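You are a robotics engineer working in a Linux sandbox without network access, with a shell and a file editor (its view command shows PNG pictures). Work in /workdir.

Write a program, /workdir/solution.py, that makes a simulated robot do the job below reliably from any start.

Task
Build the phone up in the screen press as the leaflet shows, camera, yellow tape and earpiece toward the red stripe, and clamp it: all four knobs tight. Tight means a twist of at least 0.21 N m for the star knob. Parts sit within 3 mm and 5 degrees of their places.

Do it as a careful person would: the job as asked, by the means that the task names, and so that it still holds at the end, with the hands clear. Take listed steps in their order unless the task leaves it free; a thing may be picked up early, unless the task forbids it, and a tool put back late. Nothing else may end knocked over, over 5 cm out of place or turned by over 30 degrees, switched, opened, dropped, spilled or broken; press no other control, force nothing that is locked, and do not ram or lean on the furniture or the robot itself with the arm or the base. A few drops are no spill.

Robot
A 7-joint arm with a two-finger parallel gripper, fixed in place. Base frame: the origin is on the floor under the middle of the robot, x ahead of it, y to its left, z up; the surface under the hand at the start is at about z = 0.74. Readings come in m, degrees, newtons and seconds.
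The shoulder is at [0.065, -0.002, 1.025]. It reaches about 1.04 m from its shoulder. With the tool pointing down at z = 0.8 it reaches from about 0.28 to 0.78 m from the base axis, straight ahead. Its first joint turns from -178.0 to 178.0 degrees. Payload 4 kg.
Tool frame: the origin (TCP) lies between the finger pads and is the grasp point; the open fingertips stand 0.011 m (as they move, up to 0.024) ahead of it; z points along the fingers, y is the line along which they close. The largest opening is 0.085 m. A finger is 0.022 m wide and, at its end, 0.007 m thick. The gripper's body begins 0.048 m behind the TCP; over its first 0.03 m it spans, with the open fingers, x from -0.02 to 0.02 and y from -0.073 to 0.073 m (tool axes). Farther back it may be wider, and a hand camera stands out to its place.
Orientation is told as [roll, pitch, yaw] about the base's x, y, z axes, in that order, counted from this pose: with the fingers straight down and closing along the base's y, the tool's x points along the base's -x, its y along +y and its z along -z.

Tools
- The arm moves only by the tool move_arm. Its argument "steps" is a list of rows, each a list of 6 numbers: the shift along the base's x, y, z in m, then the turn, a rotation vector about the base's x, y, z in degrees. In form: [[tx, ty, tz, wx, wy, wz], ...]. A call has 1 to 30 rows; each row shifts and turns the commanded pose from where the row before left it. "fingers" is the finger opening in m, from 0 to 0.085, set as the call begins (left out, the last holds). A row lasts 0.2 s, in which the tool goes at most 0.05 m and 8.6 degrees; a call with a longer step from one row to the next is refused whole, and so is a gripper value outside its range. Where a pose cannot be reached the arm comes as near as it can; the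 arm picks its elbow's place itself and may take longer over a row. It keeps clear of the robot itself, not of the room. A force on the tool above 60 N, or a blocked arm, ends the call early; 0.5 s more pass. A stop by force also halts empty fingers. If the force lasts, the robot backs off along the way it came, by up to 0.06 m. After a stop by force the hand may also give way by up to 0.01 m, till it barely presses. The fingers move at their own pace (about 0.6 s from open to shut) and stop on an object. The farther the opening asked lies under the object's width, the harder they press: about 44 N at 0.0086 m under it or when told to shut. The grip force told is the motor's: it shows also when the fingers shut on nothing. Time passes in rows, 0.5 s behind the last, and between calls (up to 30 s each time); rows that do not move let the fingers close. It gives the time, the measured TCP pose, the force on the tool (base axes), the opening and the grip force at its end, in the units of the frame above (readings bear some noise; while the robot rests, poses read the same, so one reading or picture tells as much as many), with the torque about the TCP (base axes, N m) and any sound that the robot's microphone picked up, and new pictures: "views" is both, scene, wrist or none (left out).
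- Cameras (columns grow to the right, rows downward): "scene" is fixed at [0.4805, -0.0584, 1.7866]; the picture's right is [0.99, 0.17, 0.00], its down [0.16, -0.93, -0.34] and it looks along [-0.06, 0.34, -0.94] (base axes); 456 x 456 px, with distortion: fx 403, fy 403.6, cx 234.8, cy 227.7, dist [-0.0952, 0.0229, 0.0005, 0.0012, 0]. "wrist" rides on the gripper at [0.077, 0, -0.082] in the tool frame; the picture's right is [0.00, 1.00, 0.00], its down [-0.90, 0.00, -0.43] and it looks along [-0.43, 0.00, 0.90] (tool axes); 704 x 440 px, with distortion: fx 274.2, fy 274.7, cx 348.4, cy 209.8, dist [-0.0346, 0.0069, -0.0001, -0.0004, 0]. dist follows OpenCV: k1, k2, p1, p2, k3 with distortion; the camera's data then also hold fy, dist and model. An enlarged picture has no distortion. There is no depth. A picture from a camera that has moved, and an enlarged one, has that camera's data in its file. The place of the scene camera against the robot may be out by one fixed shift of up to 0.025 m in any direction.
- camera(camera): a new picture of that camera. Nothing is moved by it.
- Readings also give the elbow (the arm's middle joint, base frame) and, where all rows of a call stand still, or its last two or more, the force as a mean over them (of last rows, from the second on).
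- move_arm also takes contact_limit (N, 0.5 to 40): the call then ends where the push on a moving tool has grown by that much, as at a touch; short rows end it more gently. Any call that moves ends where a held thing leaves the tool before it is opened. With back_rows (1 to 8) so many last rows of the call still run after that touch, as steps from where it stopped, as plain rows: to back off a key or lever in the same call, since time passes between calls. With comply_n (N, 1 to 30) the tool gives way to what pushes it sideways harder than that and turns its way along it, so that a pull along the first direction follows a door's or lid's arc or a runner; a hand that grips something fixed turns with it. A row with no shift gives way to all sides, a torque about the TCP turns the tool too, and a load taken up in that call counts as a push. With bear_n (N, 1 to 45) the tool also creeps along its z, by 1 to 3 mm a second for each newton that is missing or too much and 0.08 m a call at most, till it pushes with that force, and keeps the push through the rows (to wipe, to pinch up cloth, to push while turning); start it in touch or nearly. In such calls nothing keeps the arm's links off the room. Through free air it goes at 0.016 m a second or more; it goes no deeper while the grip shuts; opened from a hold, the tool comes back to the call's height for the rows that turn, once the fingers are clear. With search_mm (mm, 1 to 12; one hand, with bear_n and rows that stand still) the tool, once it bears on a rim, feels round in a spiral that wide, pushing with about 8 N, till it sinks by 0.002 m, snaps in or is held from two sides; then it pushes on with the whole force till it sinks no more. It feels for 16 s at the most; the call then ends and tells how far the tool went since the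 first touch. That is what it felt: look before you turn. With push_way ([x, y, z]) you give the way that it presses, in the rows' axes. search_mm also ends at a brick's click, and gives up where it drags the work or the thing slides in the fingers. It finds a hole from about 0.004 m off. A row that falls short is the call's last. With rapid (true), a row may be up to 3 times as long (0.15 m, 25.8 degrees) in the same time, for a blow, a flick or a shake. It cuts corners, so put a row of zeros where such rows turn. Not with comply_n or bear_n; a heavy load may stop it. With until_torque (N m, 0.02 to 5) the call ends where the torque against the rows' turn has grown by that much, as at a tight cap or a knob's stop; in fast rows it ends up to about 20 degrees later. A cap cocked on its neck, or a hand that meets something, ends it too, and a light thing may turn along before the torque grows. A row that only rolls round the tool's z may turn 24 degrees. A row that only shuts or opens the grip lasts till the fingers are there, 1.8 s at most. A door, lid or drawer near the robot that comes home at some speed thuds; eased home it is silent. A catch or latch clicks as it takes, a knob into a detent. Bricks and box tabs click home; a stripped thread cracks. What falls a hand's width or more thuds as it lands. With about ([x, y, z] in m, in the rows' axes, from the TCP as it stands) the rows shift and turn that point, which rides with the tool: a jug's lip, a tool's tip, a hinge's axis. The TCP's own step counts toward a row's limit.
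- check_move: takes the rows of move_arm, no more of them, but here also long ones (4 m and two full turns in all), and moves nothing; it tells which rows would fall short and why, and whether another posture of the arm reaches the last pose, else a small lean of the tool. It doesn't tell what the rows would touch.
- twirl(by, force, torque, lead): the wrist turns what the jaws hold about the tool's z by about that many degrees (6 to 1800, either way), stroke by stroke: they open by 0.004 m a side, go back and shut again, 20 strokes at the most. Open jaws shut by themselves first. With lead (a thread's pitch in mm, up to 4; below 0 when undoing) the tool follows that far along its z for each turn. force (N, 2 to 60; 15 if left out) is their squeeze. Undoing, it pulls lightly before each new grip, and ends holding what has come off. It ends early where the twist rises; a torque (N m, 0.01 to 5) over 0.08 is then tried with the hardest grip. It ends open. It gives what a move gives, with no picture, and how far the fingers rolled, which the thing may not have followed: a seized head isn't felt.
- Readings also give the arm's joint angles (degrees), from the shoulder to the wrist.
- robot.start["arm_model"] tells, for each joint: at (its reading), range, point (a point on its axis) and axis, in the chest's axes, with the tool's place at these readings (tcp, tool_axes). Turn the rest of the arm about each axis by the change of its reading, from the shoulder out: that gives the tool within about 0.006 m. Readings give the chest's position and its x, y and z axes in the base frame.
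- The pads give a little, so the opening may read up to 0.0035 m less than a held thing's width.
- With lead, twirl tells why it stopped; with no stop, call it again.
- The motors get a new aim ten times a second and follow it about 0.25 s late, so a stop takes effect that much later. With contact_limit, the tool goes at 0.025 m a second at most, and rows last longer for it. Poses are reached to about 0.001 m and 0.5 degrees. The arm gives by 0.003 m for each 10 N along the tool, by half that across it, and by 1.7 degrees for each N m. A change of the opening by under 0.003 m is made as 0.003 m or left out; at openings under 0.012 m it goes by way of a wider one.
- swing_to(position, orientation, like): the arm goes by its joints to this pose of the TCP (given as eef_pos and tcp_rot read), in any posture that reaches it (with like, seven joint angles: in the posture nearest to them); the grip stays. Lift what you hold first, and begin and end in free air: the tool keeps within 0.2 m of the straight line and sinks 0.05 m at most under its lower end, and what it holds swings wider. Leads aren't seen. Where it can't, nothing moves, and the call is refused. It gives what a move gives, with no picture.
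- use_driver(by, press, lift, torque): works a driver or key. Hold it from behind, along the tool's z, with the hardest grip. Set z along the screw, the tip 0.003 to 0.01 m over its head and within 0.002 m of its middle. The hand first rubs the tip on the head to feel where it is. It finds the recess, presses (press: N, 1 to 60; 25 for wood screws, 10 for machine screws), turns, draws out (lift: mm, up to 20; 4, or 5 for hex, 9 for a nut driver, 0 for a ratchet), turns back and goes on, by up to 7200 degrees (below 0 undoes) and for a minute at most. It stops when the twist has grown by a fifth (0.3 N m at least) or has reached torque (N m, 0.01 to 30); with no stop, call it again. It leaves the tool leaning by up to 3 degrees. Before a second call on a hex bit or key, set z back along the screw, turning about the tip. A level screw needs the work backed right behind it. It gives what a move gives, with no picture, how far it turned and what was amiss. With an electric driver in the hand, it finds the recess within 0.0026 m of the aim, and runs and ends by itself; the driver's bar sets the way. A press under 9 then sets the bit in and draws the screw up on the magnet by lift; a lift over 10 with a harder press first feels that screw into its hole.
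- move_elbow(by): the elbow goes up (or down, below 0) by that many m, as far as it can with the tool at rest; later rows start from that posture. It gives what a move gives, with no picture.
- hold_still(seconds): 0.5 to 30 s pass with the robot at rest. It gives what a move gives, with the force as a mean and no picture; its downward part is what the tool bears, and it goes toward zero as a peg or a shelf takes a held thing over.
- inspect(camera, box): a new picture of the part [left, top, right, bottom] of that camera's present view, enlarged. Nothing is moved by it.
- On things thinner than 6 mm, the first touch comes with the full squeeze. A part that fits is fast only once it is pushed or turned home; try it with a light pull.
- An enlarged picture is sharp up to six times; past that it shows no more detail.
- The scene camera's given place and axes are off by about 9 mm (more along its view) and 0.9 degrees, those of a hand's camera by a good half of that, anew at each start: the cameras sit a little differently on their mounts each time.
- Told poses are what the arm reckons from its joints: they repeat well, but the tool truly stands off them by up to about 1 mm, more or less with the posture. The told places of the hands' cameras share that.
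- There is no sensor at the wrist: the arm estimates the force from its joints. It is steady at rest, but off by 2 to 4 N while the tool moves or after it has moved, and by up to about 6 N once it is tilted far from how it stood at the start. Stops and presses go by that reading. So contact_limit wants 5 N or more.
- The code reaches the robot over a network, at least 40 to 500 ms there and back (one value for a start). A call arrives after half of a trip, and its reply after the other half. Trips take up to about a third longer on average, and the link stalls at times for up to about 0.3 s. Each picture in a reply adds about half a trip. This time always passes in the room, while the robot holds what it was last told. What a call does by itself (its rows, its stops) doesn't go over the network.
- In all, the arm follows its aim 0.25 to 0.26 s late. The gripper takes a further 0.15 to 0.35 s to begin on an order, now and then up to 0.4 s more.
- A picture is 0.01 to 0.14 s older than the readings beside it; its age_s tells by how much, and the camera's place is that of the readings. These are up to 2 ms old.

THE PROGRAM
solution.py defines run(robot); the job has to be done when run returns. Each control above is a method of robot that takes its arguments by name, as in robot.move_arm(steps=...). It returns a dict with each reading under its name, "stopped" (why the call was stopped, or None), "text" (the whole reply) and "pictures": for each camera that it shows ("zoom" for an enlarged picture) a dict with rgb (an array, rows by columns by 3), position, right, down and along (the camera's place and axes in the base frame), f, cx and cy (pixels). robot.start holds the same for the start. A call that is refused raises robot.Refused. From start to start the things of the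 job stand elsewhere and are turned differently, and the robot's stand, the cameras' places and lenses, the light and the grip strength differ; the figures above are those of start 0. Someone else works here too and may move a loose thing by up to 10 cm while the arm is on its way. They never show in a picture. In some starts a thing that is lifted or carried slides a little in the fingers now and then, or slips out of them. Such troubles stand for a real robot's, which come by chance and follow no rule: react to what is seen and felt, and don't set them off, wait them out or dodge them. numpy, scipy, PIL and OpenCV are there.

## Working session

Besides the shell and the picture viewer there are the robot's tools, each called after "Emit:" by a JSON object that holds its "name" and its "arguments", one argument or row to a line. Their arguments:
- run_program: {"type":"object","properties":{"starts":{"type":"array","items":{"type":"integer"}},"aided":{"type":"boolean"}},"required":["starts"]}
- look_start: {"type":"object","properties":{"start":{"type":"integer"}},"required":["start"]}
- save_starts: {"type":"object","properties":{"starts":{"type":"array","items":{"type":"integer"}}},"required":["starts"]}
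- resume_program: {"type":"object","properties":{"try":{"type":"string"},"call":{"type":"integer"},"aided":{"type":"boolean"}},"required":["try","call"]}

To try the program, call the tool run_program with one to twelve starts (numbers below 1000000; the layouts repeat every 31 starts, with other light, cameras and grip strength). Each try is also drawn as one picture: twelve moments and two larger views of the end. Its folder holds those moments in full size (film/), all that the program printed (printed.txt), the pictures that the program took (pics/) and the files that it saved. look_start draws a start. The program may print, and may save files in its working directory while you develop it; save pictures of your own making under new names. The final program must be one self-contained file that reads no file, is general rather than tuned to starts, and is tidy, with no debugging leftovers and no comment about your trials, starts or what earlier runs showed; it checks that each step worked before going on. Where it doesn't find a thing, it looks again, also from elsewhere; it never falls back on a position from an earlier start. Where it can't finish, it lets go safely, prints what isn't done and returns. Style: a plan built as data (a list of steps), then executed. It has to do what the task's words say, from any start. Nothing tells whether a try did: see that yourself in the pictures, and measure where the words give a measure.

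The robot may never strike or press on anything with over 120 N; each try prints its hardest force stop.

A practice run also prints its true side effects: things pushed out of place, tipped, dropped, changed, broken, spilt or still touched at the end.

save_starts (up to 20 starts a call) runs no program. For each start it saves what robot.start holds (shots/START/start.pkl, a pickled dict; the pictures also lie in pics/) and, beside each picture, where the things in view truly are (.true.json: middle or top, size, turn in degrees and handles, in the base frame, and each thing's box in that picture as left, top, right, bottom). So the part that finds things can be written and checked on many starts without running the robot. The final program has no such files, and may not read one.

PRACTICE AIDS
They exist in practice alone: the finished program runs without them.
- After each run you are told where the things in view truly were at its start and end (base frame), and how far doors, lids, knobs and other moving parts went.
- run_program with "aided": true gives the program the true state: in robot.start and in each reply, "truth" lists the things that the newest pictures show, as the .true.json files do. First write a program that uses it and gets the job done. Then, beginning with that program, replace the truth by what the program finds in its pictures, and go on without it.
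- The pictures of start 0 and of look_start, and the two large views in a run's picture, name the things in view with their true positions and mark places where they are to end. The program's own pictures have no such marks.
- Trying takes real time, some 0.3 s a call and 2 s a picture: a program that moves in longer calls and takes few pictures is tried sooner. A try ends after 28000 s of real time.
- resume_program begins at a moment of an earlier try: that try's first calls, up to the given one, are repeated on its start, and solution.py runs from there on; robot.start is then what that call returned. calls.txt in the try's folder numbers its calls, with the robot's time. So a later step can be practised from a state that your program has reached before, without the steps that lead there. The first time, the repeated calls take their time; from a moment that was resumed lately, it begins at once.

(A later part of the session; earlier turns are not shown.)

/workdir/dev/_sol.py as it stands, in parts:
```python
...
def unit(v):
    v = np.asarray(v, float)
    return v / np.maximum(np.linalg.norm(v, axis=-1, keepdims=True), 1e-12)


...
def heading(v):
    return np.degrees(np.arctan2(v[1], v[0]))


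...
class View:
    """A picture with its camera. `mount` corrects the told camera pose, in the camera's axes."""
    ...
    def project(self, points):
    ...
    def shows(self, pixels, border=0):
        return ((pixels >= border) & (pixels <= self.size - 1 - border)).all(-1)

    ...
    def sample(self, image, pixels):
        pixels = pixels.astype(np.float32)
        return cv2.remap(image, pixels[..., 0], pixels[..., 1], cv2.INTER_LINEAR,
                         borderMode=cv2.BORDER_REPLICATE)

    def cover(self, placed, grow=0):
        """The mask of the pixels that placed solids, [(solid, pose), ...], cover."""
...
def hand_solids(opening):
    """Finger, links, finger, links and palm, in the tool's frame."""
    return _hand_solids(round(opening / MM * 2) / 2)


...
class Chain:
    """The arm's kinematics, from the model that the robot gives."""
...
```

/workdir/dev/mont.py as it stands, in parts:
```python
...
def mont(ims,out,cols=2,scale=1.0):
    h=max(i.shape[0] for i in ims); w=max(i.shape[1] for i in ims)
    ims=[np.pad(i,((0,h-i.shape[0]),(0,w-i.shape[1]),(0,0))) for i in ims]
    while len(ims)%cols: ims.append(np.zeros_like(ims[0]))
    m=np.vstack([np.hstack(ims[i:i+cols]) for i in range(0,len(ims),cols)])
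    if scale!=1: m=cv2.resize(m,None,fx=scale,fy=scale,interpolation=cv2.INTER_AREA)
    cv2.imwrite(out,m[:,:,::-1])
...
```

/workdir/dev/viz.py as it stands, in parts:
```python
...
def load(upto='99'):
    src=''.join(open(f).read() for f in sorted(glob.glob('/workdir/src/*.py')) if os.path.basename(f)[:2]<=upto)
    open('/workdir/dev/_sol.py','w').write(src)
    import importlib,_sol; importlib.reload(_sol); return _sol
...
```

```bash
cd /workdir && cat src/00_head.py src/10_geometry.py src/20_vision.py
```

```text
"""Build the phone up in the screen press and clamp it.

The job is a list of steps (PLAN). Every step finds its part with the hand camera, fits a
model of it to the pictures, grips it, measures how it sits in the fingers, sets it in and
looks at the result. Lengths are in metres and angles in degrees; shapes are given in mm.
"""
from dataclasses import dataclass, field
from functools import lru_cache

import cv2
import numpy as np
from scipy.optimize import least_squares
from scipy.spatial import ConvexHull
from scipy.spatial.transform import Rotation

MM = 0.001
X, Y, Z = np.eye(3)


class Trouble(Exception):
    """A step did not work out."""


# ---------------------------------------------------------------- geometry

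def unit(v):
    v = np.asarray(v, float)
    return v / np.maximum(np.linalg.norm(v, axis=-1, keepdims=True), 1e-12)


def turn(axis, degrees):
    return cv2.Rodrigues(unit(axis) * np.radians(degrees))[0]


def rotvec(R):
    return Rotation.from_matrix(R).as_rotvec()


def pose(R=np.eye(3), p=(0, 0, 0)):
    T = np.eye(4)
    T[:3, :3], T[:3, 3] = R, p
    return T


def flat(x, y, z=0.0, yaw=0.0):
    return pose(turn(Z, yaw), (x, y, z))


def inv(T):
    return pose(T[:3, :3].T, -T[:3, :3].T @ T[:3, 3])


def apply(T, points):
    return np.asarray(points, float) @ T[:3, :3].T + T[:3, 3]


def shifted(T, by):
    return pose(T[:3, :3], T[:3, 3] + by)


def nudged(T, d):
    """T after a shift d[:3] and a turn d[3:] (radians) about its own origin, in outer axes."""
    return pose(cv2.Rodrigues(np.array(d[3:], float))[0] @ T[:3, :3], T[:3, 3] + d[:3])


def difference(A, B):
    """The d for which nudged(B, d) is A."""
    return np.r_[A[:3, 3] - B[:3, 3], rotvec(A[:3, :3] @ B[:3, :3].T)]


def apart(A, B):
    d = difference(A, B)
    return np.linalg.norm(d[:3]), np.degrees(np.linalg.norm(d[3:]))


def angle(a, b):
    return np.degrees(np.arccos(np.clip(unit(a) @ unit(b), -1, 1)))


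def heading(v):
    return np.degrees(np.arctan2(v[1], v[0]))


def aligning(a, b):
    """The least turn that brings direction a to direction b."""
    axis = np.cross(a, b)
    if np.linalg.norm(axis) < 1e-9:
        axis = np.cross(a, X if abs(unit(a)[0]) < 0.9 else Y)
    return turn(axis, angle(a, b))


def levelled(T):
    return pose(aligning(T[:3, 2], Z) @ T[:3, :3], T[:3, 3])


def rect(x0, x1, y0, y1, z):
    return np.array([[x0, y0, z], [x1, y0, z], [x1, y1, z], [x0, y1, z]], float) * MM


def circle(x, y, radius, z, n=32):
    a = np.arange(n) * 2 * np.pi / n
    return np.c_[x + radius * np.cos(a), y + radius * np.sin(a), np.full(n, z)] * MM


def rounded(half_x, half_y, radius, z):
    a = np.radians(np.linspace(0, 90, 5))
    corners = [(1, 1), (-1, 1), (-1, -1), (1, -1)]
    return np.vstack([np.c_[sx * (half_x - radius) + radius * np.cos(a + k * np.pi / 2),
                            sy * (half_y - radius) + radius * np.sin(a + k * np.pi / 2),
                            np.full(5, z)] for k, (sx, sy) in enumerate(corners)]) * MM


class Solid:
    """A convex body, given by rings of corner points; `tint` is the channel it stands out in."""

    def __init__(self, *rings, tint=None):
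        self.points, self.tint = np.vstack(rings), tint
        self.planes = np.unique(ConvexHull(self.points).equations.round(7), axis=0)

    def hides(self, eye, points, margin=-0.12 * MM):
        """Which points lie behind the body or in it, as seen from the eye."""
        start = self.planes[:, :3] @ eye + self.planes[:, 3] - margin
        slope = (points - eye) @ self.planes[:, :3].T
        slope[np.abs(slope) < 1e-12] = 1e-12
        t = -start / slope
        enter = np.where(slope < 0, t, 0).max(1)
        leave = np.where(slope > 0, t, 1).min(1)
        return np.maximum(enter, 0) < np.minimum(leave, 1)


def block(x0, x1, y0, y1, z0, z1, tint=None):
    return Solid(rect(x0, x1, y0, y1, z0), rect(x0, x1, y0, y1, z1), tint=tint)


def cylinder(x, y, radius, z0, z1, tint=None, n=32):
    return Solid(circle(x, y, radius, z0, n), circle(x, y, radius, z1, n), tint=tint)


@dataclass
class Mark:
    """A flat patch, counter-clockwise about its face's normal, that stands out in a channel."""
    ring: np.ndarray
    tint: str
    sides: tuple = None


@dataclass
class Shape:
    solids: list
    marks: list = field(default_factory=list)
    pitch: float = 1.5 * MM

    def __post_init__(self):
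        self.points = np.vstack([s.points for s in self.solids])
        self.middle = (self.points.min(0) + self.points.max(0)) / 2
        self.radius = np.linalg.norm(self.points - self.middle, axis=1).max()


# ---------------------------------------------------------------- pictures

def _ratio(a, b):
    return (a - b) / (a + b + 16)


CHANNELS = {
    'light': lambda r, g, b: np.log(r + g + b + 40) / 3,
    'dark': lambda r, g, b: -np.log(r + g + b + 40) / 3,
    'blue': lambda r, g, b: _ratio(b, 0.75 * g + 0.25 * r),
    'yellow': lambda r, g, b: _ratio(np.minimum(g, 1.2 * r), b),
    'red': lambda r, g, b: _ratio(r, g),
    'warm': lambda r, g, b: _ratio(r, b),
    'grey': lambda r, g, b: -np.hypot(r - 1.06 * g, b - 0.96 * g) / (r + g + 16),
}


class View:
    """A picture with its camera. `mount` corrects the told camera pose, in the camera's axes."""

    def __init__(self, picture, mount=np.eye(4), hand=()):
        self.rgb = picture['rgb']
        self.size = np.array(self.rgb.shape[1::-1])
        axes = np.column_stack([picture['right'], picture['down'], picture['along']])
        self.told = pose(Rotation.from_matrix(axes).as_matrix(), picture['position'])
        self.T = self.told @ mount
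        self.f = np.array([picture['f'], picture.get('fy', picture['f'])])
        self.c = np.array([picture['cx'], picture['cy']])
        self.dist = np.array(picture.get('dist', np.zeros(5)), float)
        self.hand = list(hand)
        self._cache = {}

    @property
    def eye(self):
        return self.T[:3, 3]

    def project(self, points):
        d = (np.asarray(points, float) - self.eye) @ self.T[:3, :3]
        depth = np.maximum(d[..., 2], 1e-4)
        x, y = d[..., 0] / depth, d[..., 1] / depth
        if self.dist.any():
            k1, k2, p1, p2, k3 = self.dist
            r2 = np.minimum(x * x + y * y, 3.0)
            gain = 1 + r2 * (k1 + r2 * (k2 + r2 * k3))
            x, y = (x * gain + 2 * p1 * x * y + p2 * (r2 + 2 * x * x),
                    y * gain + 2 * p2 * x * y + p1 * (r2 + 2 * y * y))
        return np.stack([x, y], -1) * self.f + self.c

    def rays(self, pixels):
        pixels = (np.asarray(pixels, float).reshape(-1, 1, 2) - self.c) / self.f
        xy = cv2.undistortPoints(pixels, np.eye(3), self.dist)[:, 0]
        return unit(np.c_[xy, np.ones(len(xy))] @ self.T[:3, :3].T)

    def on_level(self, pixels, z):
        rays = self.rays(pixels)
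        return self.eye + rays * (z - self.eye[2]) / np.minimum(rays[:, 2:], -1e-3)

    def scale(self, point):
        """Pixels per metre at a point."""
        return self.f[0] / max((point - self.eye) @ self.T[:3, 2], 0.01)

    def shows(self, pixels, border=0):
        return ((pixels >= border) & (pixels <= self.size - 1 - border)).all(-1)

    def smooth(self, blur):
        if ('rgb', blur) not in self._cache:
            self._cache['rgb', blur] = cv2.GaussianBlur(self.rgb.astype(np.float32), (0, 0), blur)
        return self._cache['rgb', blur]

    def channel(self, tint, blur=0.8):
        if (tint, blur) not in self._cache:
            rgb = self.smooth(blur)
            if tint == 'any':
                colour = [CHANNELS[c](*cv2.split(rgb)) for c in ('light', 'red', 'warm')]
                self._cache[tint, blur] = np.dstack(colour)
            else:
                self._cache[tint, blur] = CHANNELS[tint](*cv2.split(rgb))
        return self._cache[tint, blur]

    def sample(self, image, pixels):
        pixels = pixels.astype(np.float32)
        return cv2.remap(image, pixels[..., 0], pixels[..., 1], cv2.INTER_LINEAR,
                         borderMode=cv2.BORDER_REPLICATE)

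    def cover(self, placed, grow=0):
        """The mask of the pixels that placed solids, [(solid, pose), ...], cover."""
        mask = np.zeros(self.rgb.shape[:2], np.uint8)
        for solid, T in placed:
            pixels = np.clip(self.project(apply(T, solid.points)), -5000, 5000)
            cv2.fillConvexPoly(mask, cv2.convexHull(np.int32(np.round(pixels * 8))), 1, shift=3)
        if grow:
            mask = cv2.dilate(mask, np.ones((2 * grow + 1,) * 2, np.uint8))
        return mask > 0


def placed(shape, T):
    return [(solid, T) for solid in shape.solids]


def along_ring(ring, pitch, sides=None):
    """Evenly spread points on a closed ring, and the ring's direction at each."""
    steps = np.roll(ring, -1, 0) - ring
    ends = np.cumsum(np.linalg.norm(steps, axis=1))
    count = max(16, int(ends[-1] / pitch))
    at = (np.arange(count) + 0.5) * ends[-1] / count
    side = np.searchsorted(ends, at)
    if sides is not None:
        at, side = at[np.isin(side, sides)], side[np.isin(side, sides)]
    way = unit(steps[side])
    return ring[side] + steps[side] - way * (ends[side] - at)[:, None], way


def edges_in_view(shape, T, view, others=()):
    """Visible points on a shape's edges: (points, pixels, outward normals, channels)."""
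    eye = apply(inv(T), view.eye)
    points, ways, tints = [], [], []
    for solid in shape.solids:
        if solid.tint:
            pixels = view.project(apply(T, solid.points)).astype(np.float32)
            ring = solid.points[cv2.convexHull(pixels, clockwise=True, returnPoints=False)[:, 0]]
            if len(ring) < 3:
                continue
            p, way = along_ring(ring, shape.pitch)
            outside = p + unit(np.cross(way, eye - p)) * 0.4 * MM
            free = np.ones(len(p), bool)
            for other in shape.solids:
                if other is not solid:
                    reach = 2.0 if other.tint == solid.tint else 1.0
                    free &= ~other.hides(eye, eye + (outside - eye) * reach, 0)
            points.append(p[free]), ways.append(way[free]), tints.append([solid.tint] * free.sum())
    for mark in shape.marks:
        normal = unit(np.cross(mark.ring, np.roll(mark.ring, -1, 0)).sum(0))
        if normal @ unit(eye - mark.ring.mean(0)) > 0.15:
            p, way = along_ring(mark.ring, shape.pitch, mark.sides)
            free = ~np.any([solid.hides(eye, p) for solid in shape.solids], 0)
            points.append(p[free]), ways.append(way[free]), tints.append([mark.tint] * free.sum())
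    if not points:
        return np.zeros((0, 3)), np.zeros((0, 2)), np.zeros((0, 2)), np.zeros(0, str)
    points, ways, tints = np.vstack(points), np.vstack(ways), np.array(sum(tints, []), str)
    world = apply(T, points)
    pixels = view.project(world)
    tangent = view.project(apply(T, points + ways * 0.1 * MM)) - pixels
    keep = view.shows(pixels, 4)
    for solid, where in list(others) + view.hand:
        back = inv(where)
        keep &= ~solid.hides(apply(back, view.eye), apply(back, world), 0.4 * MM)
    normals = unit(np.c_[-tangent[:, 1], tangent[:, 0]])
    return points[keep], pixels[keep], normals[keep], tints[keep]


def find_edges(view, pixels, normals, tints, reach):
    """For each point, the offset (pixels) to the edge along its normal and the edge's contrast."""
    step = max(0.5, reach / 14)
    blur = next((b for b in (0.7, 1.4, 2.8) if b >= step), 5.6)
    span = max(1, int(round(1.3 * blur / step)))
    half = int(np.ceil(reach / step)) + 1
    offsets = np.arange(-half - span, half + span + 1) * step
    sideways = np.c_[normals[:, 1], -normals[:, 0]] * 1.5 * blur
    line = pixels[:, None] + normals[:, None] * offsets[:, None]
    drop = np.zeros((len(pixels), 2 * half + 1))
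    for tint in set(tints):
        some = tints == tint
        image = view.channel(tint.lstrip('-'), blur)
        profile = sum(view.sample(image, line[some] + k * sideways[some, None]) for k in (-1, 0, 1)) / 3
        change = profile[:, :-2 * span] - profile[:, 2 * span:]
        sign = -1 if tint.startswith('-') else 1
        drop[some] = np.linalg.norm(change, axis=2) if tint == 'any' else sign * change
    offsets = offsets[span + 1:-span - 1]
    before, here, after = drop[:, :-2], drop[:, 1:-1], drop[:, 2:]
    peaks = np.where((here >= before) & (here > after), np.maximum(here, 0), 0)
    best = (np.sqrt(peaks) * np.exp(-0.5 * (offsets / reach) ** 2)).argmax(1)
    a, b, c = (v[np.arange(len(best)), best] for v in (before, here, after))
    fine = np.clip(0.5 * (a - c) / np.minimum(a - 2 * b + c, -1e-9), -0.5, 0.5)
    return offsets[best] + fine * step, peaks[np.arange(len(best)), best]


@dataclass
class Matches:
    """Edge points of a shape, each with the line in a picture that it was found on."""
    view: View
    points: np.ndarray
    normals: np.ndarray
    lines: np.ndarray
    weights: np.ndarray
    scale: float

    def errors(self, T):
        pixels = self.view.project(apply(T, self.points))
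        return ((pixels * self.normals).sum(1) - self.lines) / self.scale


def match(shape, T, view, reach, others=()):
    points, pixels, normals, tints = edges_in_view(shape, T, view, others)
    scale = view.scale(apply(T, shape.middle))
    offsets, contrast = np.zeros((2, len(points)))
    if len(points):
        offsets, contrast = find_edges(view, pixels, normals, tints, max(reach * scale, 2.0))
    weights = np.clip((contrast - 0.012) / 0.04, 0, 1)
    return Matches(view, points, normals, (pixels * normals).sum(1) + offsets, weights, scale)


@dataclass
class Fit:
    T: np.ndarray
    score: float
    count: int


def belief(T, shift, spin, axes=np.eye(3)):
    """A prior: pose T, within so many mm along and so many degrees about each of the axes."""
    stiff = np.zeros((6, 6))
    stiff[:3, :3] = (axes / (np.array(shift) * MM)).T
    stiff[3:, 3:] = (axes / np.radians(spin)).T
    return T, stiff


def fit(shape, T, views, reaches=(4, 2, 1, 0.5), prior=None, others=()):
    """Refine a pose until the shape's edges lie on those in the pictures (reaches in mm)."""
    centre, stiff = prior or belief(T, (30, 30, 30), (60, 60, 60))
    for reach in np.array(reaches) * MM:
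        found = [match(shape, T, view, reach, others) for view in views]
        weights = np.concatenate([m.weights for m in found])
        pixel = np.concatenate([np.full(len(m.points), 1 / m.scale) for m in found])
        if weights.sum() < 6:
            return Fit(T, 0.0, len(weights))

        def errors(T):
            return np.concatenate([m.errors(T) for m in found])

        for tolerance in (0.6, 0.35, 0.2, 0.2):
            e = errors(T)
            J = np.column_stack([(errors(nudged(T, d)) - e) / 1e-5 for d in np.eye(6) * 1e-5])
            width = np.maximum(reach * tolerance, 0.6 * pixel)
            w = weights / (1 + (e / width) ** 2) ** 2 / (0.25 * MM + pixel + 0.3 * reach) ** 2
            H = J.T @ (J * w[:, None]) + stiff.T @ stiff
            T = nudged(T, -np.linalg.solve(H, J.T @ (w * e) + stiff.T @ stiff @ difference(T, centre)))
    good = (np.abs(errors(T)) < 0.12 * MM + 0.7 * pixel) & (weights > 0.15)
    return Fit(T, good.mean(), len(good))
```

```bash
cd /workdir && cat src/30_models.py src/40_hand.py src/50_arm.py dev/rec.py dev/t2.py dev/viz.py dev/build.sh dev/mont.py
```

```text
# ---------------------------------------------------------------- the things, in mm

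CORNERS = ((-1, -1), (1, -1), (1, 1), (-1, 1))
HOLES = [(65.5 * a, 32.5 * b) for a, b in CORNERS]
STUDS = [(32.0 * a, 47.0 * b) for a, b in CORNERS]
STUD_TOP, PRESS_HEIGHT, WOOD_HEIGHT, REST_HEIGHT = 47.5, 18.0, 8.0, 16.0

# The press has its origin in the middle of its top, and x toward the red stripe.
PRESS = Shape(
    [block(-95, 95, -66, 66, -PRESS_HEIGHT, 0)]
    + [cylinder(x, y, 4, 0, STUD_TOP - 1, n=12) for x, y in STUDS],
    [Mark(rect(x - 3.2, x + 3.2, y - 3.2, y + 3.2, 0), 'dark') for x, y in HOLES]
    + [Mark(rect(79, 91, -62, 62, 0.1), 'red'), Mark(rect(-95, 95, -66, 66, 0), 'any')]
    + [Mark(circle(x, y, 3.1, STUD_TOP, 16), 'any') for x, y in STUDS],
    pitch=2 * MM)


def _stop_arm(x0, x1, y0, y1):
    return Solid(rect(x0, x1, y0, y1, 0), rect(x0, x1, y0, y1, 12),
                 rect(x0 + 1.5, x1 - 1.5, y0 + 1.5, y1 - 1.5, 13.5), tint='blue')


# A corner stop has its origin at the root of its peg, and its arms along x and y.
STOP = Shape(
    [_stop_arm(-6, 15, -6, 3), _stop_arm(-6, 3, 1.5, 15),
     Solid(rect(-3, 3, -3, 3, 0), rect(-3, 3, -3, 3, -8.3), rect(-1.8, 1.8, -1.8, 1.8, -9.5), tint='blue')],
    pitch=0.8 * MM)

# The other parts have their origin in the middle of their underside.
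HOUSING = Shape(
    [block(-60, 60, -27, 27, 0, 2), block(-59, 59, 25.8, 29, 0, 8), block(-59, 59, -29, -25.8, 0, 8),
     block(58.8, 62, -26, 26, 0, 8), block(-62, -58.8, -26, 26, 0, 8),
     block(16.2, 20.4, -26, 26, 0, 6.5), block(-59, -42, -26, 26, 0, 6.9)],
    [Mark(rounded(62, 29, 4, 8), 'any'), Mark(rect(-58.8, 58.8, -25.8, 25.8, 8), 'any'),
     Mark(rect(-30.05, -21.85, -20, 20, 2.2), 'light'), Mark(rect(-4.05, 4.15, -20, 20, 2.2), 'light'),
     Mark(rect(-57.8, -43.7, -23.1, 23.1, 7.1), 'blue')], pitch=2 * MM)

BOARD = Shape(
    [block(-18.4, 18.4, -25, 25, 0, 1.2, 'blue'), block(-16.4, 6.5, -22, 22, 1.2, 3.9),
     block(7.9, 16.8, 11.4, 20.4, 1.2, 4), block(9.4, 15.5, -20, -4, 1.2, 2.3)],
    [Mark(rect(-16.4, 6.5, -22, 22, 3.9), '-blue'), Mark(rect(7.9, 16.8, 11.4, 20.4, 4), 'any'),
     Mark(rect(9.4, 15.5, -20, -4, 2.3), 'warm')], pitch=1.2 * MM)

BATTERY = Shape(
    [Solid(rect(-28.2, 28.2, -25, 25, 0.2), rect(-28.2, 28.2, -25, 25, 4.2),
           rect(-27.8, 27.8, -24.6, 24.6, 4.55), tint='any')],
    [Mark(rect(-26.3, 19.1, -23.1, 23.1, 4.6), 'any', (0, 2, 3)),
     Mark(rect(19.1, 27.9, -24.5, 24.5, 4.6), 'yellow')])

SCREEN = Shape(
    [Solid(rounded(62, 29, 4, 0), rounded(62, 29, 4, 3.2), tint='any')],
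    [Mark(rect(-44.5, 44.5, -24.3, 24.3, 3.3), 'dark'), Mark(rect(51.3, 53.5, -7.5, 7.5, 3.3), 'dark'),
     Mark(rect(-55.3, -49.9, -7.6, 7.6, 3.3), 'dark'), Mark(circle(52.4, 14.4, 1.7, 3.3, 16), 'dark')],
    pitch=2 * MM)

PAD = Shape([block(-62, 62, -29, 29, 0, 8.8, 'red')], pitch=2 * MM)

BAR = Shape(
    [block(-10, 10, -60, 60, 0, 10, 'any')],
    [Mark(rect(-10, 10, -60, 60, 10), 'any')] + [Mark(circle(0, y, 4.8, 10), 'any') for y in (-47, 47)])

SPACER = Shape(
    [cylinder(0, 0, 9.5, 0, 10, 'yellow')],
    [Mark(circle(0, 0, 4.6, 10), 'any'), Mark(circle(0, 0, 4.6, 0)[::-1], 'any')], pitch=0.8 * MM)


def _star(degrees, z, inset=0.0):
    a = np.radians(degrees)
    radius = 13.2 + 1.47 * np.cos(6 * a) - inset
    return np.c_[radius * np.cos(a), radius * np.sin(a), np.full(len(a), z)] * MM


def _star_piece(degrees):
    return Solid(_star(degrees, 8.5, 0.5), _star(degrees, 9), _star(degrees, 19.5), _star(degrees, 20, 0.5),
                 tint='dark')


_LOBE = np.array([-25, -12, -6, 0, 6, 12, 25])
KNOB = Shape(
    [_star_piece(np.r_[_LOBE, _LOBE + 180] + k) for k in (0, 60, 120)]
    + [_star_piece(np.r_[25:360:60, 35:360:60]), cylinder(0, 0, 7.4, 0, 8.5, 'yellow', 24)],
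    [Mark(circle(0, 0, 7.4, 0)[::-1], 'any')], pitch=0.9 * MM)


# ---------------------------------------------------------------- the hand, and what is in its way

CAMERA_SIDE = np.array([0.077, 0, -0.082])
DOWN = np.diag([-1.0, 1.0, -1.0])


def fingertip(opening):
    """How far the fingertips stand ahead of the TCP; they move on an arc as they shut."""
    return np.sqrt(0.0575 ** 2 - (opening / 2 - 0.0057) ** 2) - 0.033


@lru_cache(maxsize=None)
def _hand_solids(opening):
    face, tip = opening / 2, fingertip(opening * MM) / MM
    solids = []
    for side in (-1, 1):
        pad = [(face, tip), (face + 7.5, tip), (face + 7.5, tip - 38), (face, tip - 38)]
        links = [(face, tip - 36), (face + 12, tip - 36), (face + 33, tip - 43), (face + 35, tip - 51),
                 (72, -68), (72, -92), (min(face, 20), -92)]
        for outline, half in ((pad, 11), (links, 19)):
            solids.append(Solid(np.array([(x, side * y, z) for y, z in outline for x in (-half, half)]) * MM))
    return solids + [block(-20, 20, -40, 40, -92, -48)]


def hand_solids(opening):
    """Finger, links, finger, links and palm, in the tool's frame."""
    return _hand_solids(round(opening / MM * 2) / 2)


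WRIST = [Solid(circle(0, 0, 30, -62, 12), circle(0, 0, 44, -80, 12), circle(0, 0, 46, -320, 12)),
         block(40, 104, -26, 26, -118, -68), block(-72, -30, -24, 24, -125, -72),
         block(30, 90, -50, 50, -175, -135)]


def skin(solid, pitch):
    """Points all over a solid's surface."""
    points = []
    for corners in solid.points[ConvexHull(solid.points).simplices]:
        n = int(np.ceil(np.linalg.norm(corners - np.roll(corners, 1, 0), axis=1).max() / pitch))
        shares = np.array([(i, j, n - i - j) for i in range(n + 1) for j in range(n + 1 - i)]) / n
        points.append(shares @ corners)
    points = np.vstack([solid.points] + points)
    keep = np.unique(np.round(points / pitch), axis=0, return_index=True)[1]
    return np.vstack([solid.points, points[keep]])


@lru_cache(maxsize=None)
def _hand_skin(opening):
    pitches = [3 * MM, 7 * MM, 3 * MM, 7 * MM, 9 * MM]
    return np.vstack([skin(s, p) for s, p in zip(_hand_solids(opening), pitches)]
                     + [skin(s, 14 * MM) for s in WRIST])


def hand_skin(opening):
    return _hand_skin(round(opening / MM))


@dataclass
class Box:
    """An obstacle: a box about a pose, its upright edges rounded by `radius`."""
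    T: np.ndarray
    half: np.ndarray
    radius: float = 0.0

    def distance(self, points):
        over = np.abs((points - self.T[:3, 3]) @ self.T[:3, :3]) - self.half
        a, b = over[:, 0] + self.radius, over[:, 1] + self.radius
        side = np.hypot(np.maximum(a, 0), np.maximum(b, 0)) + np.minimum(np.maximum(a, b), 0) - self.radius
        up = over[:, 2]
        return np.hypot(np.maximum(side, 0), np.maximum(up, 0)) + np.minimum(np.maximum(side, up), 0)


def boxes(solids, T):
    """Obstacles for solids at a pose."""
    result = []
    for solid in solids:
        low, high = solid.points.min(0), solid.points.max(0)
        half = (high - low) / 2
        widest = np.linalg.norm(solid.points[:, :2] - (low + high)[:2] / 2, axis=1).max()
        radius = half[:2].min() if widest < 1.05 * half[:2].max() and half[:2].min() > 0.8 * widest else 0.0
        result.append(Box(T @ pose(p=(low + high) / 2), half, radius))
    return result


def clearance(points, obstacles, enough=0.02):
    """The least distance from the points to the obstacles, up to `enough`."""
    low, high, least = points.min(0), points.max(0), enough
    for box in obstacles:
        span = np.abs(box.T[:3, :3]) @ box.half + max(least, 0)
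        a, b = box.T[:3, 3] - span, box.T[:3, 3] + span
        if (a < high).all() and (b > low).all():
            near = points[points[:, 2] < b[2]]
            least = min(least, box.distance(near).min())
    return least


# ---------------------------------------------------------------- the arm

class Chain:
    """The arm's kinematics, from the model that the robot gives."""

    def __init__(self, start):
        model = start['arm_model']
        chest = pose(Rotation.from_matrix(np.transpose(start['chest axes'])).as_matrix(), start['chest position'])
        self.at, self.range = np.array(model['at']), np.array(model['range'])
        self.points = apply(chest, model['point'])
        self.axes = unit(np.array(model['axis']) @ chest[:3, :3].T)
        self.tool = chest @ pose(Rotation.from_matrix(np.transpose(model['tool_axes'])).as_matrix(), model['tcp'])
        self.shoulder = np.r_[self.points[0, :2], self.points[1, 2]]
        joints = [self.points[1], self.points[3], self.points[5], self.tool[:3, 3]]
        self.upper, self.fore, self.hand = np.linalg.norm(np.diff(joints, axis=0), axis=1)

    def forward(self, joints):
        T = np.eye(4)
        for point, axis, change in zip(self.points, self.axes, joints - self.at):
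            R = turn(axis, change)
            T = T @ pose(R, point - R @ point)
        return T @ self.tool

    def posture(self, T, spare=0.0):
        """Joint angles for a tool pose with the elbow up, or None where it is not reached with ease."""
        wrist = T[:3, 3] - self.hand * T[:3, 2] - self.shoulder
        span, out = np.linalg.norm(wrist), np.hypot(*wrist[:2])
        if span > self.upper + self.fore - 0.006 - spare or out < 0.17:
            return None
        elbow = np.arccos((span ** 2 - self.upper ** 2 - self.fore ** 2) / (2 * self.upper * self.fore))
        lift = np.arctan2(out, wrist[2]) - np.arctan2(self.fore * np.sin(elbow), self.upper + self.fore * np.cos(elbow))
        base, lift, elbow = heading(wrist), np.degrees(lift), np.degrees(elbow)
        R = (turn(Z, base) @ turn(Y, lift + elbow)).T @ T[:3, :3] @ turn(Z, 180)
        bend = angle(R[:, 2], Z)
        joints = np.array([base, lift, 0, elbow, -heading(R[:, 2]), bend, -heading([-R[2, 0], R[2, 1]])])
        margin = np.array([5, 5, 5, 5, 40, 4, 8])
        inside = (joints > self.range[:, 0] + margin) & (joints < self.range[:, 1] - margin)
        return joints if inside.all() and bend > 14 else None


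def tool_pose(reading):
    return pose(Rotation.from_euler('xyz', reading['tcp_rot'], degrees=True).as_matrix() @ DOWN, reading['eef_pos'])


def rows_between(A, B, step=0.04, spin=8.0):
    d = difference(B, A)
    row = np.r_[d[:3], np.degrees(d[3:])]
    n = int(max(1, np.ceil(np.linalg.norm(row[:3]) / step), np.ceil(np.linalg.norm(row[3:]) / spin)))
    return [(row / n).tolist()] * n


REST = [0.0] * 6


class Arm:
    """Moves and pictures. `T` is the tool's measured pose and `aim` the commanded one."""

    def __init__(self, robot):
        self.robot, self.chain = robot, Chain(robot.start)
        self.note(robot.start)
        self.aim = self.T
        self.lens = View(robot.start['pictures']['wrist'])
        self.camera = inv(self.T) @ self.lens.told
        self.mount = np.eye(4)

    def note(self, reading):
        self.reading = reading
        self.T = tool_pose(reading)
        self.joints = np.array(reading['joint angles'])
        self.opening = reading['opening']
        self.force = np.array(reading['wrist_force'])
        return reading

    def rows(self, rows, **options):
        """Run rows; tells whether they ran to their end."""
        for first in range(0, len(rows), 30):
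            some = rows[first:first + 30]
            self.note(self.robot.move_arm(steps=some, **options))
            for row in some:
                self.aim = nudged(self.aim, np.r_[row[:3], np.radians(row[3:])])
            shift, spin = apart(self.aim, self.T)
            if self.reading['stopped'] or 'bear_n' in options or shift > 8 * MM or spin > 3:
                self.aim = self.T
                return False
        return True

    def line(self, T, step=0.04, **options):
        return self.rows(rows_between(self.aim, T, step) + [REST], **options)

    def shift(self, by, step=0.04, **options):
        return self.line(shifted(self.aim, by), step, **options)

    def fingers(self, opening):
        self.rows([REST] * 2, fingers=float(np.clip(opening, 0, 0.085)))
        for _ in range(4):
            before = self.opening
            self.rows([REST])
            if abs(self.opening - before) < 0.15 * MM:
                break

    def swing(self, T, joints):
        orientation = Rotation.from_matrix(T[:3, :3] @ DOWN).as_euler('xyz', degrees=True)
        self.note(self.robot.swing_to(position=T[:3, 3].tolist(), orientation=orientation.tolist(),
                                      like=joints.tolist()))
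        arrived = not self.reading['stopped'] and apart(T, self.T)[0] < 8 * MM
        self.aim = T if arrived else self.T
        return arrived

    def settle(self, T, room=3 * MM, within=0.2 * MM, tries=4):
        """Come to a pose exactly. The joints stick, so each try comes in by the same short run."""
        sideways = unit(np.cross(Z, T[:3, 3] - self.chain.shoulder))
        aim = T
        for _ in range(tries):
            away = nudged(aim, np.r_[room * (sideways + Z), -T[:3, 2] * np.radians(1.2)])
            if not self.rows(rows_between(self.aim, away) + [REST] + rows_between(away, aim) + [REST]):
                return False
            shift, spin = apart(T, self.T)
            if shift < within and spin < 0.2:
                break
            aim = nudged(aim, difference(T, self.T))
        return True

    def view(self, picture):
        return View(picture, self.mount, [(solid, self.T) for solid in hand_solids(self.opening)])

    def picture(self):
        return self.view(self.robot.camera(camera='wrist')['pictures']['wrist'])

    def zoom(self, points, border=0.006):
        """An enlarged picture from the hand that shows the points."""
        self.lens.T = self.T @ self.camera @ self.mount
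        pixels = self.lens.project(points)
        extra = border * self.lens.scale(np.mean(points, 0))
        low, high = pixels.min(0) - extra, pixels.max(0) + extra
        size = self.lens.size
        half = size / 2 * np.clip(((high - low) / size).max(), 1 / 6, 0.99)
        middle = np.clip((low + high) / 2, half, size - half)
        box = np.round(np.r_[middle - half, middle + half]).astype(int).tolist()
        return self.view(self.robot.inspect(camera='wrist', box=box)['pictures']['zoom'])

    def looking(self, target, distance, yaw, lean=0.0, off=0.0):
        """The tool pose that has the target at this distance, `off` degrees below the picture's middle."""
        R = turn(Z, yaw) @ turn(Y, lean) @ DOWN
        sight = R @ self.camera[:3, :3] @ [0, np.sin(np.radians(off)), np.cos(np.radians(off))]
        return pose(R, target - distance * sight - R @ self.camera[:3, 3])


import pickle
LOG=[]
_view=Arm.view
def _logged(self,picture):
    LOG.append(dict(pic=picture,T=self.T,opening=self.opening,mount=self.mount,tag=TAG[0],t=self.reading['t'])); return _view(self,picture)
TAG=['']
Arm.view=_logged
def save(): pickle.dump(LOG,open('log.pkl','wb'))
np.set_printoptions(suppress=True,precision=2,linewidth=170)
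def run(robot):
    a=Arm(robot); TAG[0]='survey'
    az=np.arange(-25,90,18.0)
    if abs(az[0]-a.joints[0])>abs(az[-1]-a.joints[0]): az=az[::-1]
    for k in az:
        T=pose(turn(Z,k-90)@DOWN,a.chain.shoulder*[1,1,0]+turn(Z,k)@[0.52,0,1.04])
        a.swing(T,a.chain.posture(T)); a.picture()
    save()
import cv2,numpy as np,pickle,glob,os,sys
sys.path.insert(0,'/workdir/dev')
from mont import mont
def load(upto='99'):
    src=''.join(open(f).read() for f in sorted(glob.glob('/workdir/src/*.py')) if os.path.basename(f)[:2]<=upto)
    open('/workdir/dev/_sol.py','w').write(src)
    import importlib,_sol; importlib.reload(_sol); return _sol
def overlay(S,view,items,others=(),gamma=0.7,reach=None):
    im=np.ascontiguousarray((255*(view.rgb/255.)**gamma).astype('u1'))
    for shape,T in items:
        p,px,n,t=S.edges_in_view(shape,T,view,others)
        for a,b in zip(px,n):
            cv2.circle(im,tuple(np.int32(a*16)),14,(0,255,0),-1,cv2.LINE_AA,4)
        if reach:
            m=S.match(shape,T,view,reach*1e-3,others); e=m.errors(T)*m.scale
            for a,b,k,w in zip(px,n,e,m.weights):
                if w<0.15: cv2.circle(im,tuple(np.int32(a*16)),24,(255,0,255),-1,cv2.LINE_AA,4)
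                else: cv2.line(im,tuple(np.int32(a*16)),tuple(np.int32((a-b*k)*16)),(255,0,0),1,cv2.LINE_AA,4)
    return im
def rectify(S,view,T,x0,x1,y0,y1,z,res=8,grid=10):
    xs=np.arange(x0,x1,1/res); ys=np.arange(y1,y0,-1/res); A,B=np.meshgrid(xs,ys)
    im=view.sample(view.rgb,view.project(S.apply(T,np.stack([A,B,0*A+z],-1)*1e-3)))
    im=np.ascontiguousarray((255*(im/255.)**0.7).astype('u1'))
    if grid:
        for g in range(int(np.ceil(x0/grid))*grid,int(x1),grid):
            u=int(round((g-x0)*res)); im[::4,u]=(255,255,0); cv2.putText(im,str(g),(u+1,10),0,.35,(255,0,0))
        for g in range(int(np.ceil(y0/grid))*grid,int(y1),grid):
            u=min(int(round((y1-g)*res)),len(ys)-1); im[u,::4]=(255,255,0); cv2.putText(im,str(g),(0,u-1),0,.35,(255,0,0))
    return im
#!/bin/bash
cd /workdir; cat src/*.py "$@" > solution.py; python3 -m py_compile solution.py && wc -l solution.py
import cv2,numpy as np,pickle,sys
def mont(ims,out,cols=2,scale=1.0):
    h=max(i.shape[0] for i in ims); w=max(i.shape[1] for i in ims)
    ims=[np.pad(i,((0,h-i.shape[0]),(0,w-i.shape[1]),(0,0))) for i in ims]
    while len(ims)%cols: ims.append(np.zeros_like(ims[0]))
    m=np.vstack([np.hstack(ims[i:i+cols]) for i in range(0,len(ims),cols)])
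    if scale!=1: m=cv2.resize(m,None,fx=scale,fy=scale,interpolation=cv2.INTER_AREA)
    cv2.imwrite(out,m[:,:,::-1])
if __name__=='__main__':
    L=pickle.load(open(sys.argv[1],'rb')); idx=[int(a) for a in sys.argv[3].split(',')]
    mont([L[i]['pic']['rgb'] for i in idx],sys.argv[2],int(sys.argv[4]) if len(sys.argv)>4 else 2)
```

```bash
cd /workdir && cat > dev/o1.py <<'EOF'
import sys; sys.path.insert(0,'dev')
from viz import *
S=load('59')
def ortho(views,z=0.748,res=0.002,x0=-0.05,x1=1.05,y0=-0.45,y1=1.05):
    A,B=np.meshgrid(np.arange(x0,x1,res),np.arange(y1,y0,-res))
    P=np.stack([A,B,0*A+z],-1); out=np.zeros(A.shape+(3,),'u1'); best=np.zeros(A.shape)
    for v in views:
        px=v.project(P); ok=v.shows(px,2)
        ok&=v.sample(v.cover(v.hand,6).astype('u1'),px)==0
        r=S.unit(P-v.eye); w=-r[...,2]*ok*((r@v.T[:3,2])>0.3)
        m=w>best; out[m]=v.sample(v.rgb,px)[m]; best[m]=w[m]
    return out
ims=[]
for s in (0,3,5,11):
    L=pickle.load(open(f'runs/010_start{s}/log.pkl','rb'))
    V=[S.View(l['pic'],hand=[(h,l['T']) for h in S.hand_solids(l['opening'])]) for l in L]
    ims.append(ortho(V))
    if s==3: mont([v.rgb for v in V],'dev/m2.png',3,0.7)
mont(ims,'dev/m.png',2)
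EOF
python3 dev/o1.py
```

```text
(no output)
```

View /workdir/dev/m.png

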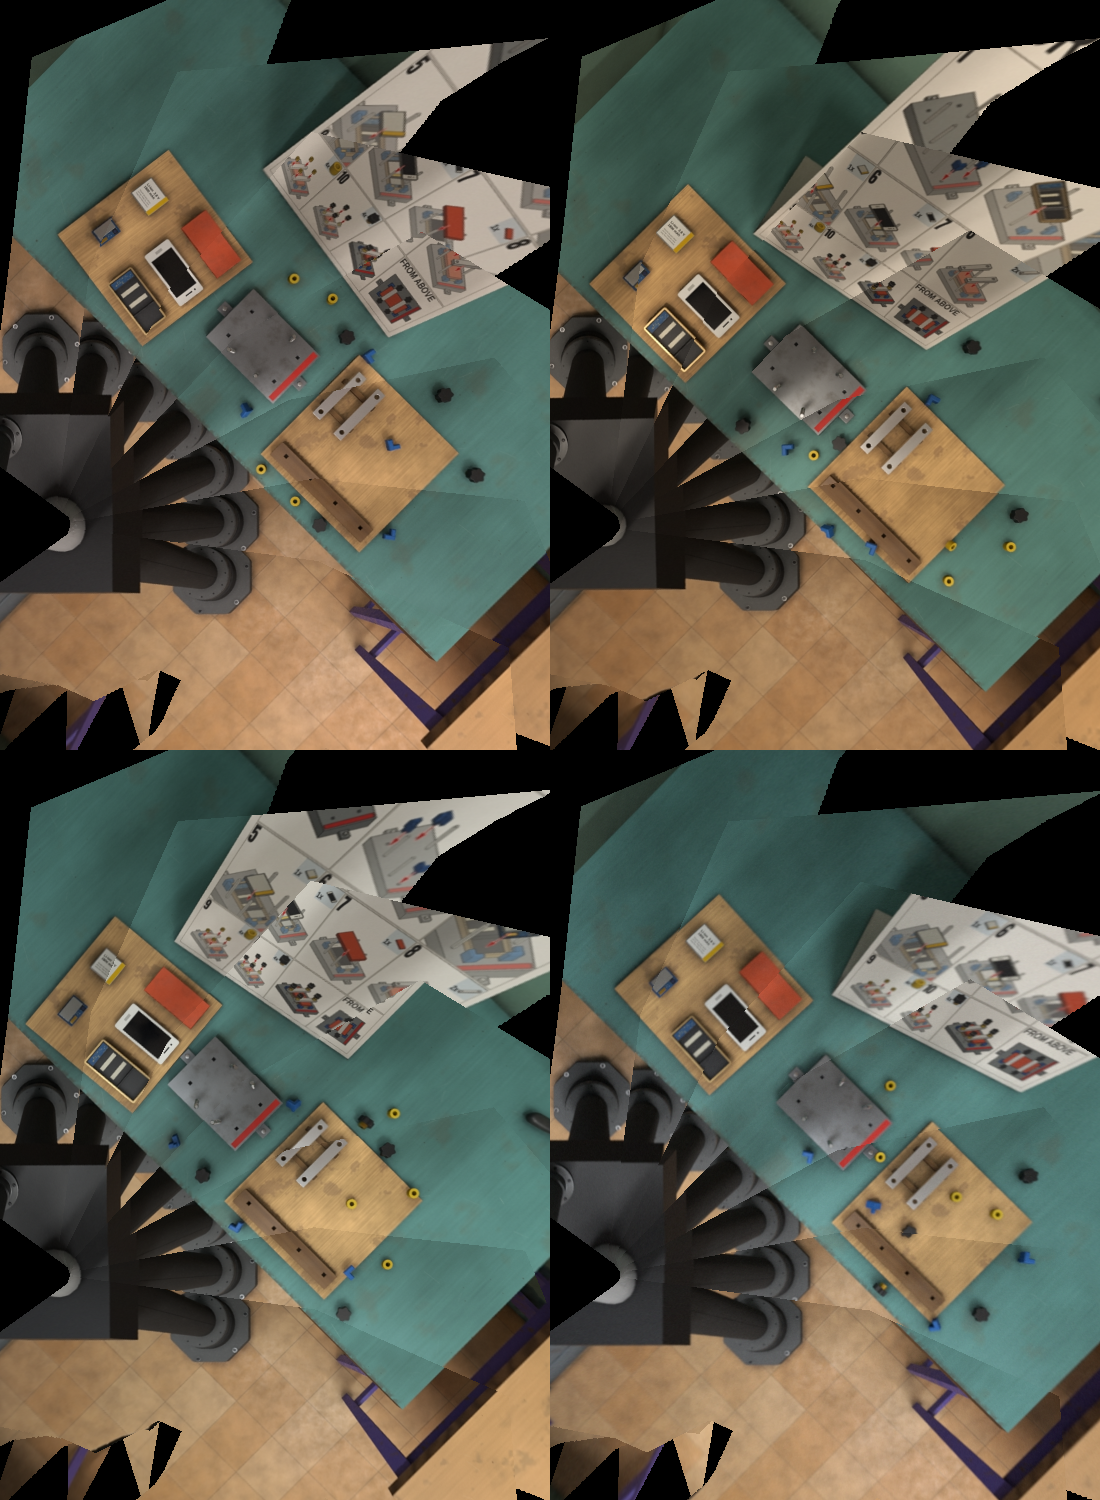

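View /workdir/dev/m2.png

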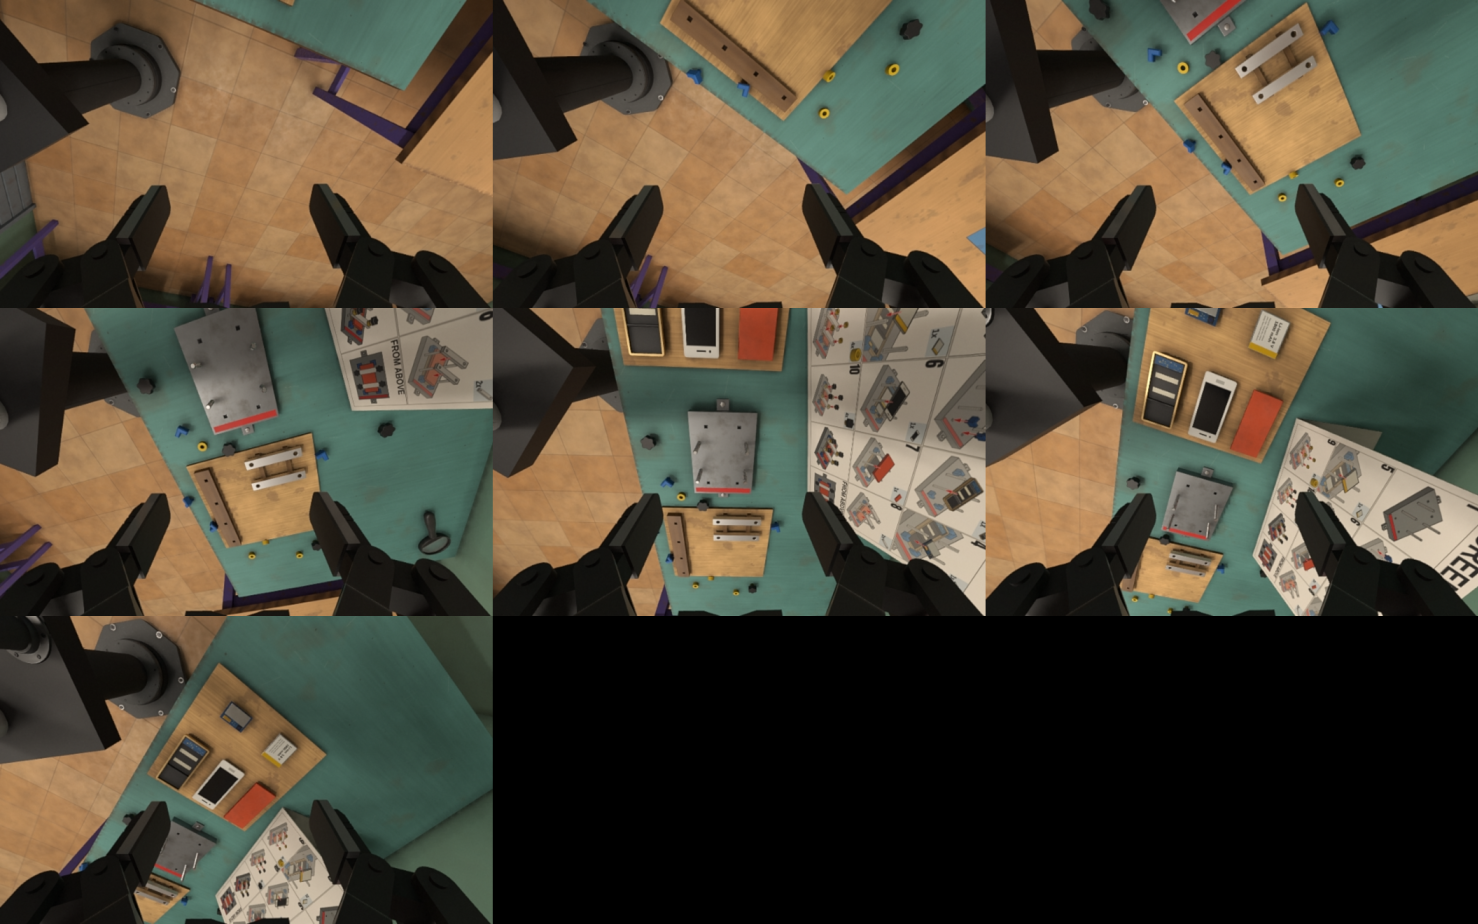

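```bash
cd /workdir && cat > dev/o2.py <<'EOF'
import sys; sys.path.insert(0,'dev')
from viz import *
import json
S=load('59')
np.set_printoptions(suppress=True,precision=3,linewidth=170)
m=pickle.load(open('dev/mount0.pkl','rb')); print(m)
for s in range(20):
    st=pickle.load(open(f'shots/{s}/start.pkl','rb'))
    p=np.array(st['eef_pos']); ch=S.Chain(st)
    t=json.load(open(glob.glob(f'shots/{s}/pics/*scene.true.json')[0]))
    if s==0: print(json.dumps(t)[:2500])
    print(s,p,round(S.heading(p-ch.shoulder)),ch.shoulder)
EOF
python3 dev/o2.py
```

```text
(array([[ 1.   ,  0.001, -0.011,  0.004],
       [-0.001,  1.   ,  0.003, -0.002],
       [ 0.011, -0.003,  1.   , -0.002],
       [ 0.   ,  0.   ,  0.   ,  1.   ]]), array([[ 0.707,  0.707, -0.   ,  0.473],
       [-0.707,  0.707,  0.   ,  0.36 ],
       [ 0.   , -0.   ,  1.   ,  0.759],
       [ 0.   ,  0.   ,  0.   ,  1.   ]]))
{"time_s": 0.0, "things": [{"name": "gold phone housing", "centre": [0.224, 0.453, 0.76], "size": [0.124, 0.058, 0.008], "yaw": -53.0, "tilt": 0, "foot_top_z": [0.756, 0.764], "box": [168, 145, 203, 188]}, {"name": "blue logic board", "centre": [0.16, 0.588, 0.758], "size": [0.037, 0.05, 0.004], "yaw": -53.0, "tilt": 0, "foot_top_z": [0.756, 0.76], "box": [164, 117, 184, 133]}, {"name": "flat phone battery", "centre": [0.248, 0.654, 0.758], "size": [0.057, 0.05, 0.005], "yaw": -53.0, "tilt": 0, "foot_top_z": [0.756, 0.761], "box": [195, 100, 218, 120]}, {"name": "new phone screen", "centre": [0.296, 0.507, 0.758], "size": [0.124, 0.058, 0.003], "yaw": -53.0, "tilt": 0, "foot_top_z": [0.756, 0.759], "box": [195, 134, 231, 174]}, {"name": "orange pressure pad", "centre": [0.368, 0.561, 0.76], "size": [0.124, 0.058, 0.009], "yaw": -53.0, "tilt": 0, "foot_top_z": [0.756, 0.765], "box": [222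, 121, 260, 161]}, {"name": "blue corner stop", "centre": [0.686, 0.339, 0.751], "size": [0.021, 0.021, 0.023], "yaw": 125.0, "tilt": 0, "foot_top_z": [0.74, 0.763], "box": [337, 223, 347, 234]}, {"name": "blue corner stop", "centre": [0.725, -0.015, 0.751], "size": [0.021, 0.021, 0.023], "yaw": -98.0, "tilt": 0, "foot_top_z": [0.74, 0.763], "box": [341, 361, 353, 372]}, {"name": "blue corner stop", "centre": [0.44, 0.233, 0.746], "size": [0.021, 0.021, 0.023], "yaw": -54.0, "tilt": 43, "foot_top_z": [0.728, 0.765], "box": [243, 246, 253, 258]}, {"name": "blue corner stop", "centre": [0.728, 0.164, 0.759], "size": [0.021, 0.021, 0.023], "yaw": -168.0, "tilt": 0, "foot_top_z": [0.748, 0.771], "box": [350, 289, 361, 298]}, {"name": "clamp bar", "centre": [0.624, 0.26, 0.761], "size": [0.02, 0.12, 0.01], "yaw": -45.0, "tilt": 0, "foot_top_z": [0.756, 0.766], "box": [298, 236, 338, 268]}, {"name": "clamp bar", "centre": [0.663, 0.22, 0.761], "size": [0.02, 0.12, 0.01], "yaw": -45.0, "tilt": 0, "foot_top_z": [0.756, 0.766], "box": [312, 252, 352, 285]}, {"name": "yellow spacer", "centre": [0.537, 0.495, 0.745], "size": [0.019, 0.018, 0.01], "yaw": -157.0, "tilt": 0, "foot_top_z": [0.74, 0.75], "box": [291, 167, 299, 175]}, {"name": "yellow spacer", "centre": [0.615, 0.454, 0.745], "size": [0.019, 0.018, 0.01], "yaw": -51.0, "tilt": 0, "foot_top_z": [0.74, 0.75], "box": [316, 184, 324, 191]}, {"name": "yellow spacer", "centre": [0.54, 0.049, 0.745], "size": [0.019, 0.018, 0.01], "yaw": 53.0, "tilt": 0, "foot_top_z": [0.74, 0.75], "box": [272, 324, 280, 332]}, {"name": "yellow spac
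0 [0.234 0.367 1.082] 65 [ 0.06  -0.     1.025]
1 [0.367 0.277 1.074] 42 [ 0.06  -0.     1.025]
2 [0.312 0.372 1.053] 56 [0.06  0.    1.025]
3 [ 0.491 -0.077  1.01 ] -10 [0.06  0.    1.025]
4 [0.184 0.421 1.087] 74 [ 0.06  -0.     1.025]
5 [0.23  0.398 1.03 ] 67 [0.06  0.    1.025]
6 [0.408 0.144 1.082] 22 [0.06  0.    1.025]
7 [0.438 0.141 1.076] 21 [ 0.06  -0.     1.025]
8 [0.502 0.032 1.018] 4 [ 0.06  -0.     1.025]
9 [0.393 0.246 1.01 ] 36 [0.06  0.    1.025]
10 [0.259 0.381 1.012] 62 [0.06  0.    1.025]
11 [0.319 0.331 1.044] 52 [ 0.06  -0.     1.025]
12 [0.079 0.453 1.01 ] 88 [ 0.06  -0.     1.025]
13 [ 0.53  -0.114  1.008] -14 [ 0.06  -0.     1.025]
14 [0.201 0.413 1.04 ] 71 [ 0.06  -0.     1.025]
15 [0.156 0.342 1.099] 74 [ 0.06  -0.     1.025]
16 [0.433 0.174 1.066] 25 [ 0.06  -0.     1.025]
17 [0.46  0.018 1.068] 3 [ 0.06  -0.     1.025]
18 [0.315 0.335 1.08 ] 53 [0.06  0.    1.025]
19 [0.316 0.328 1.104] 52 [ 0.06  -0.     1.025]
```

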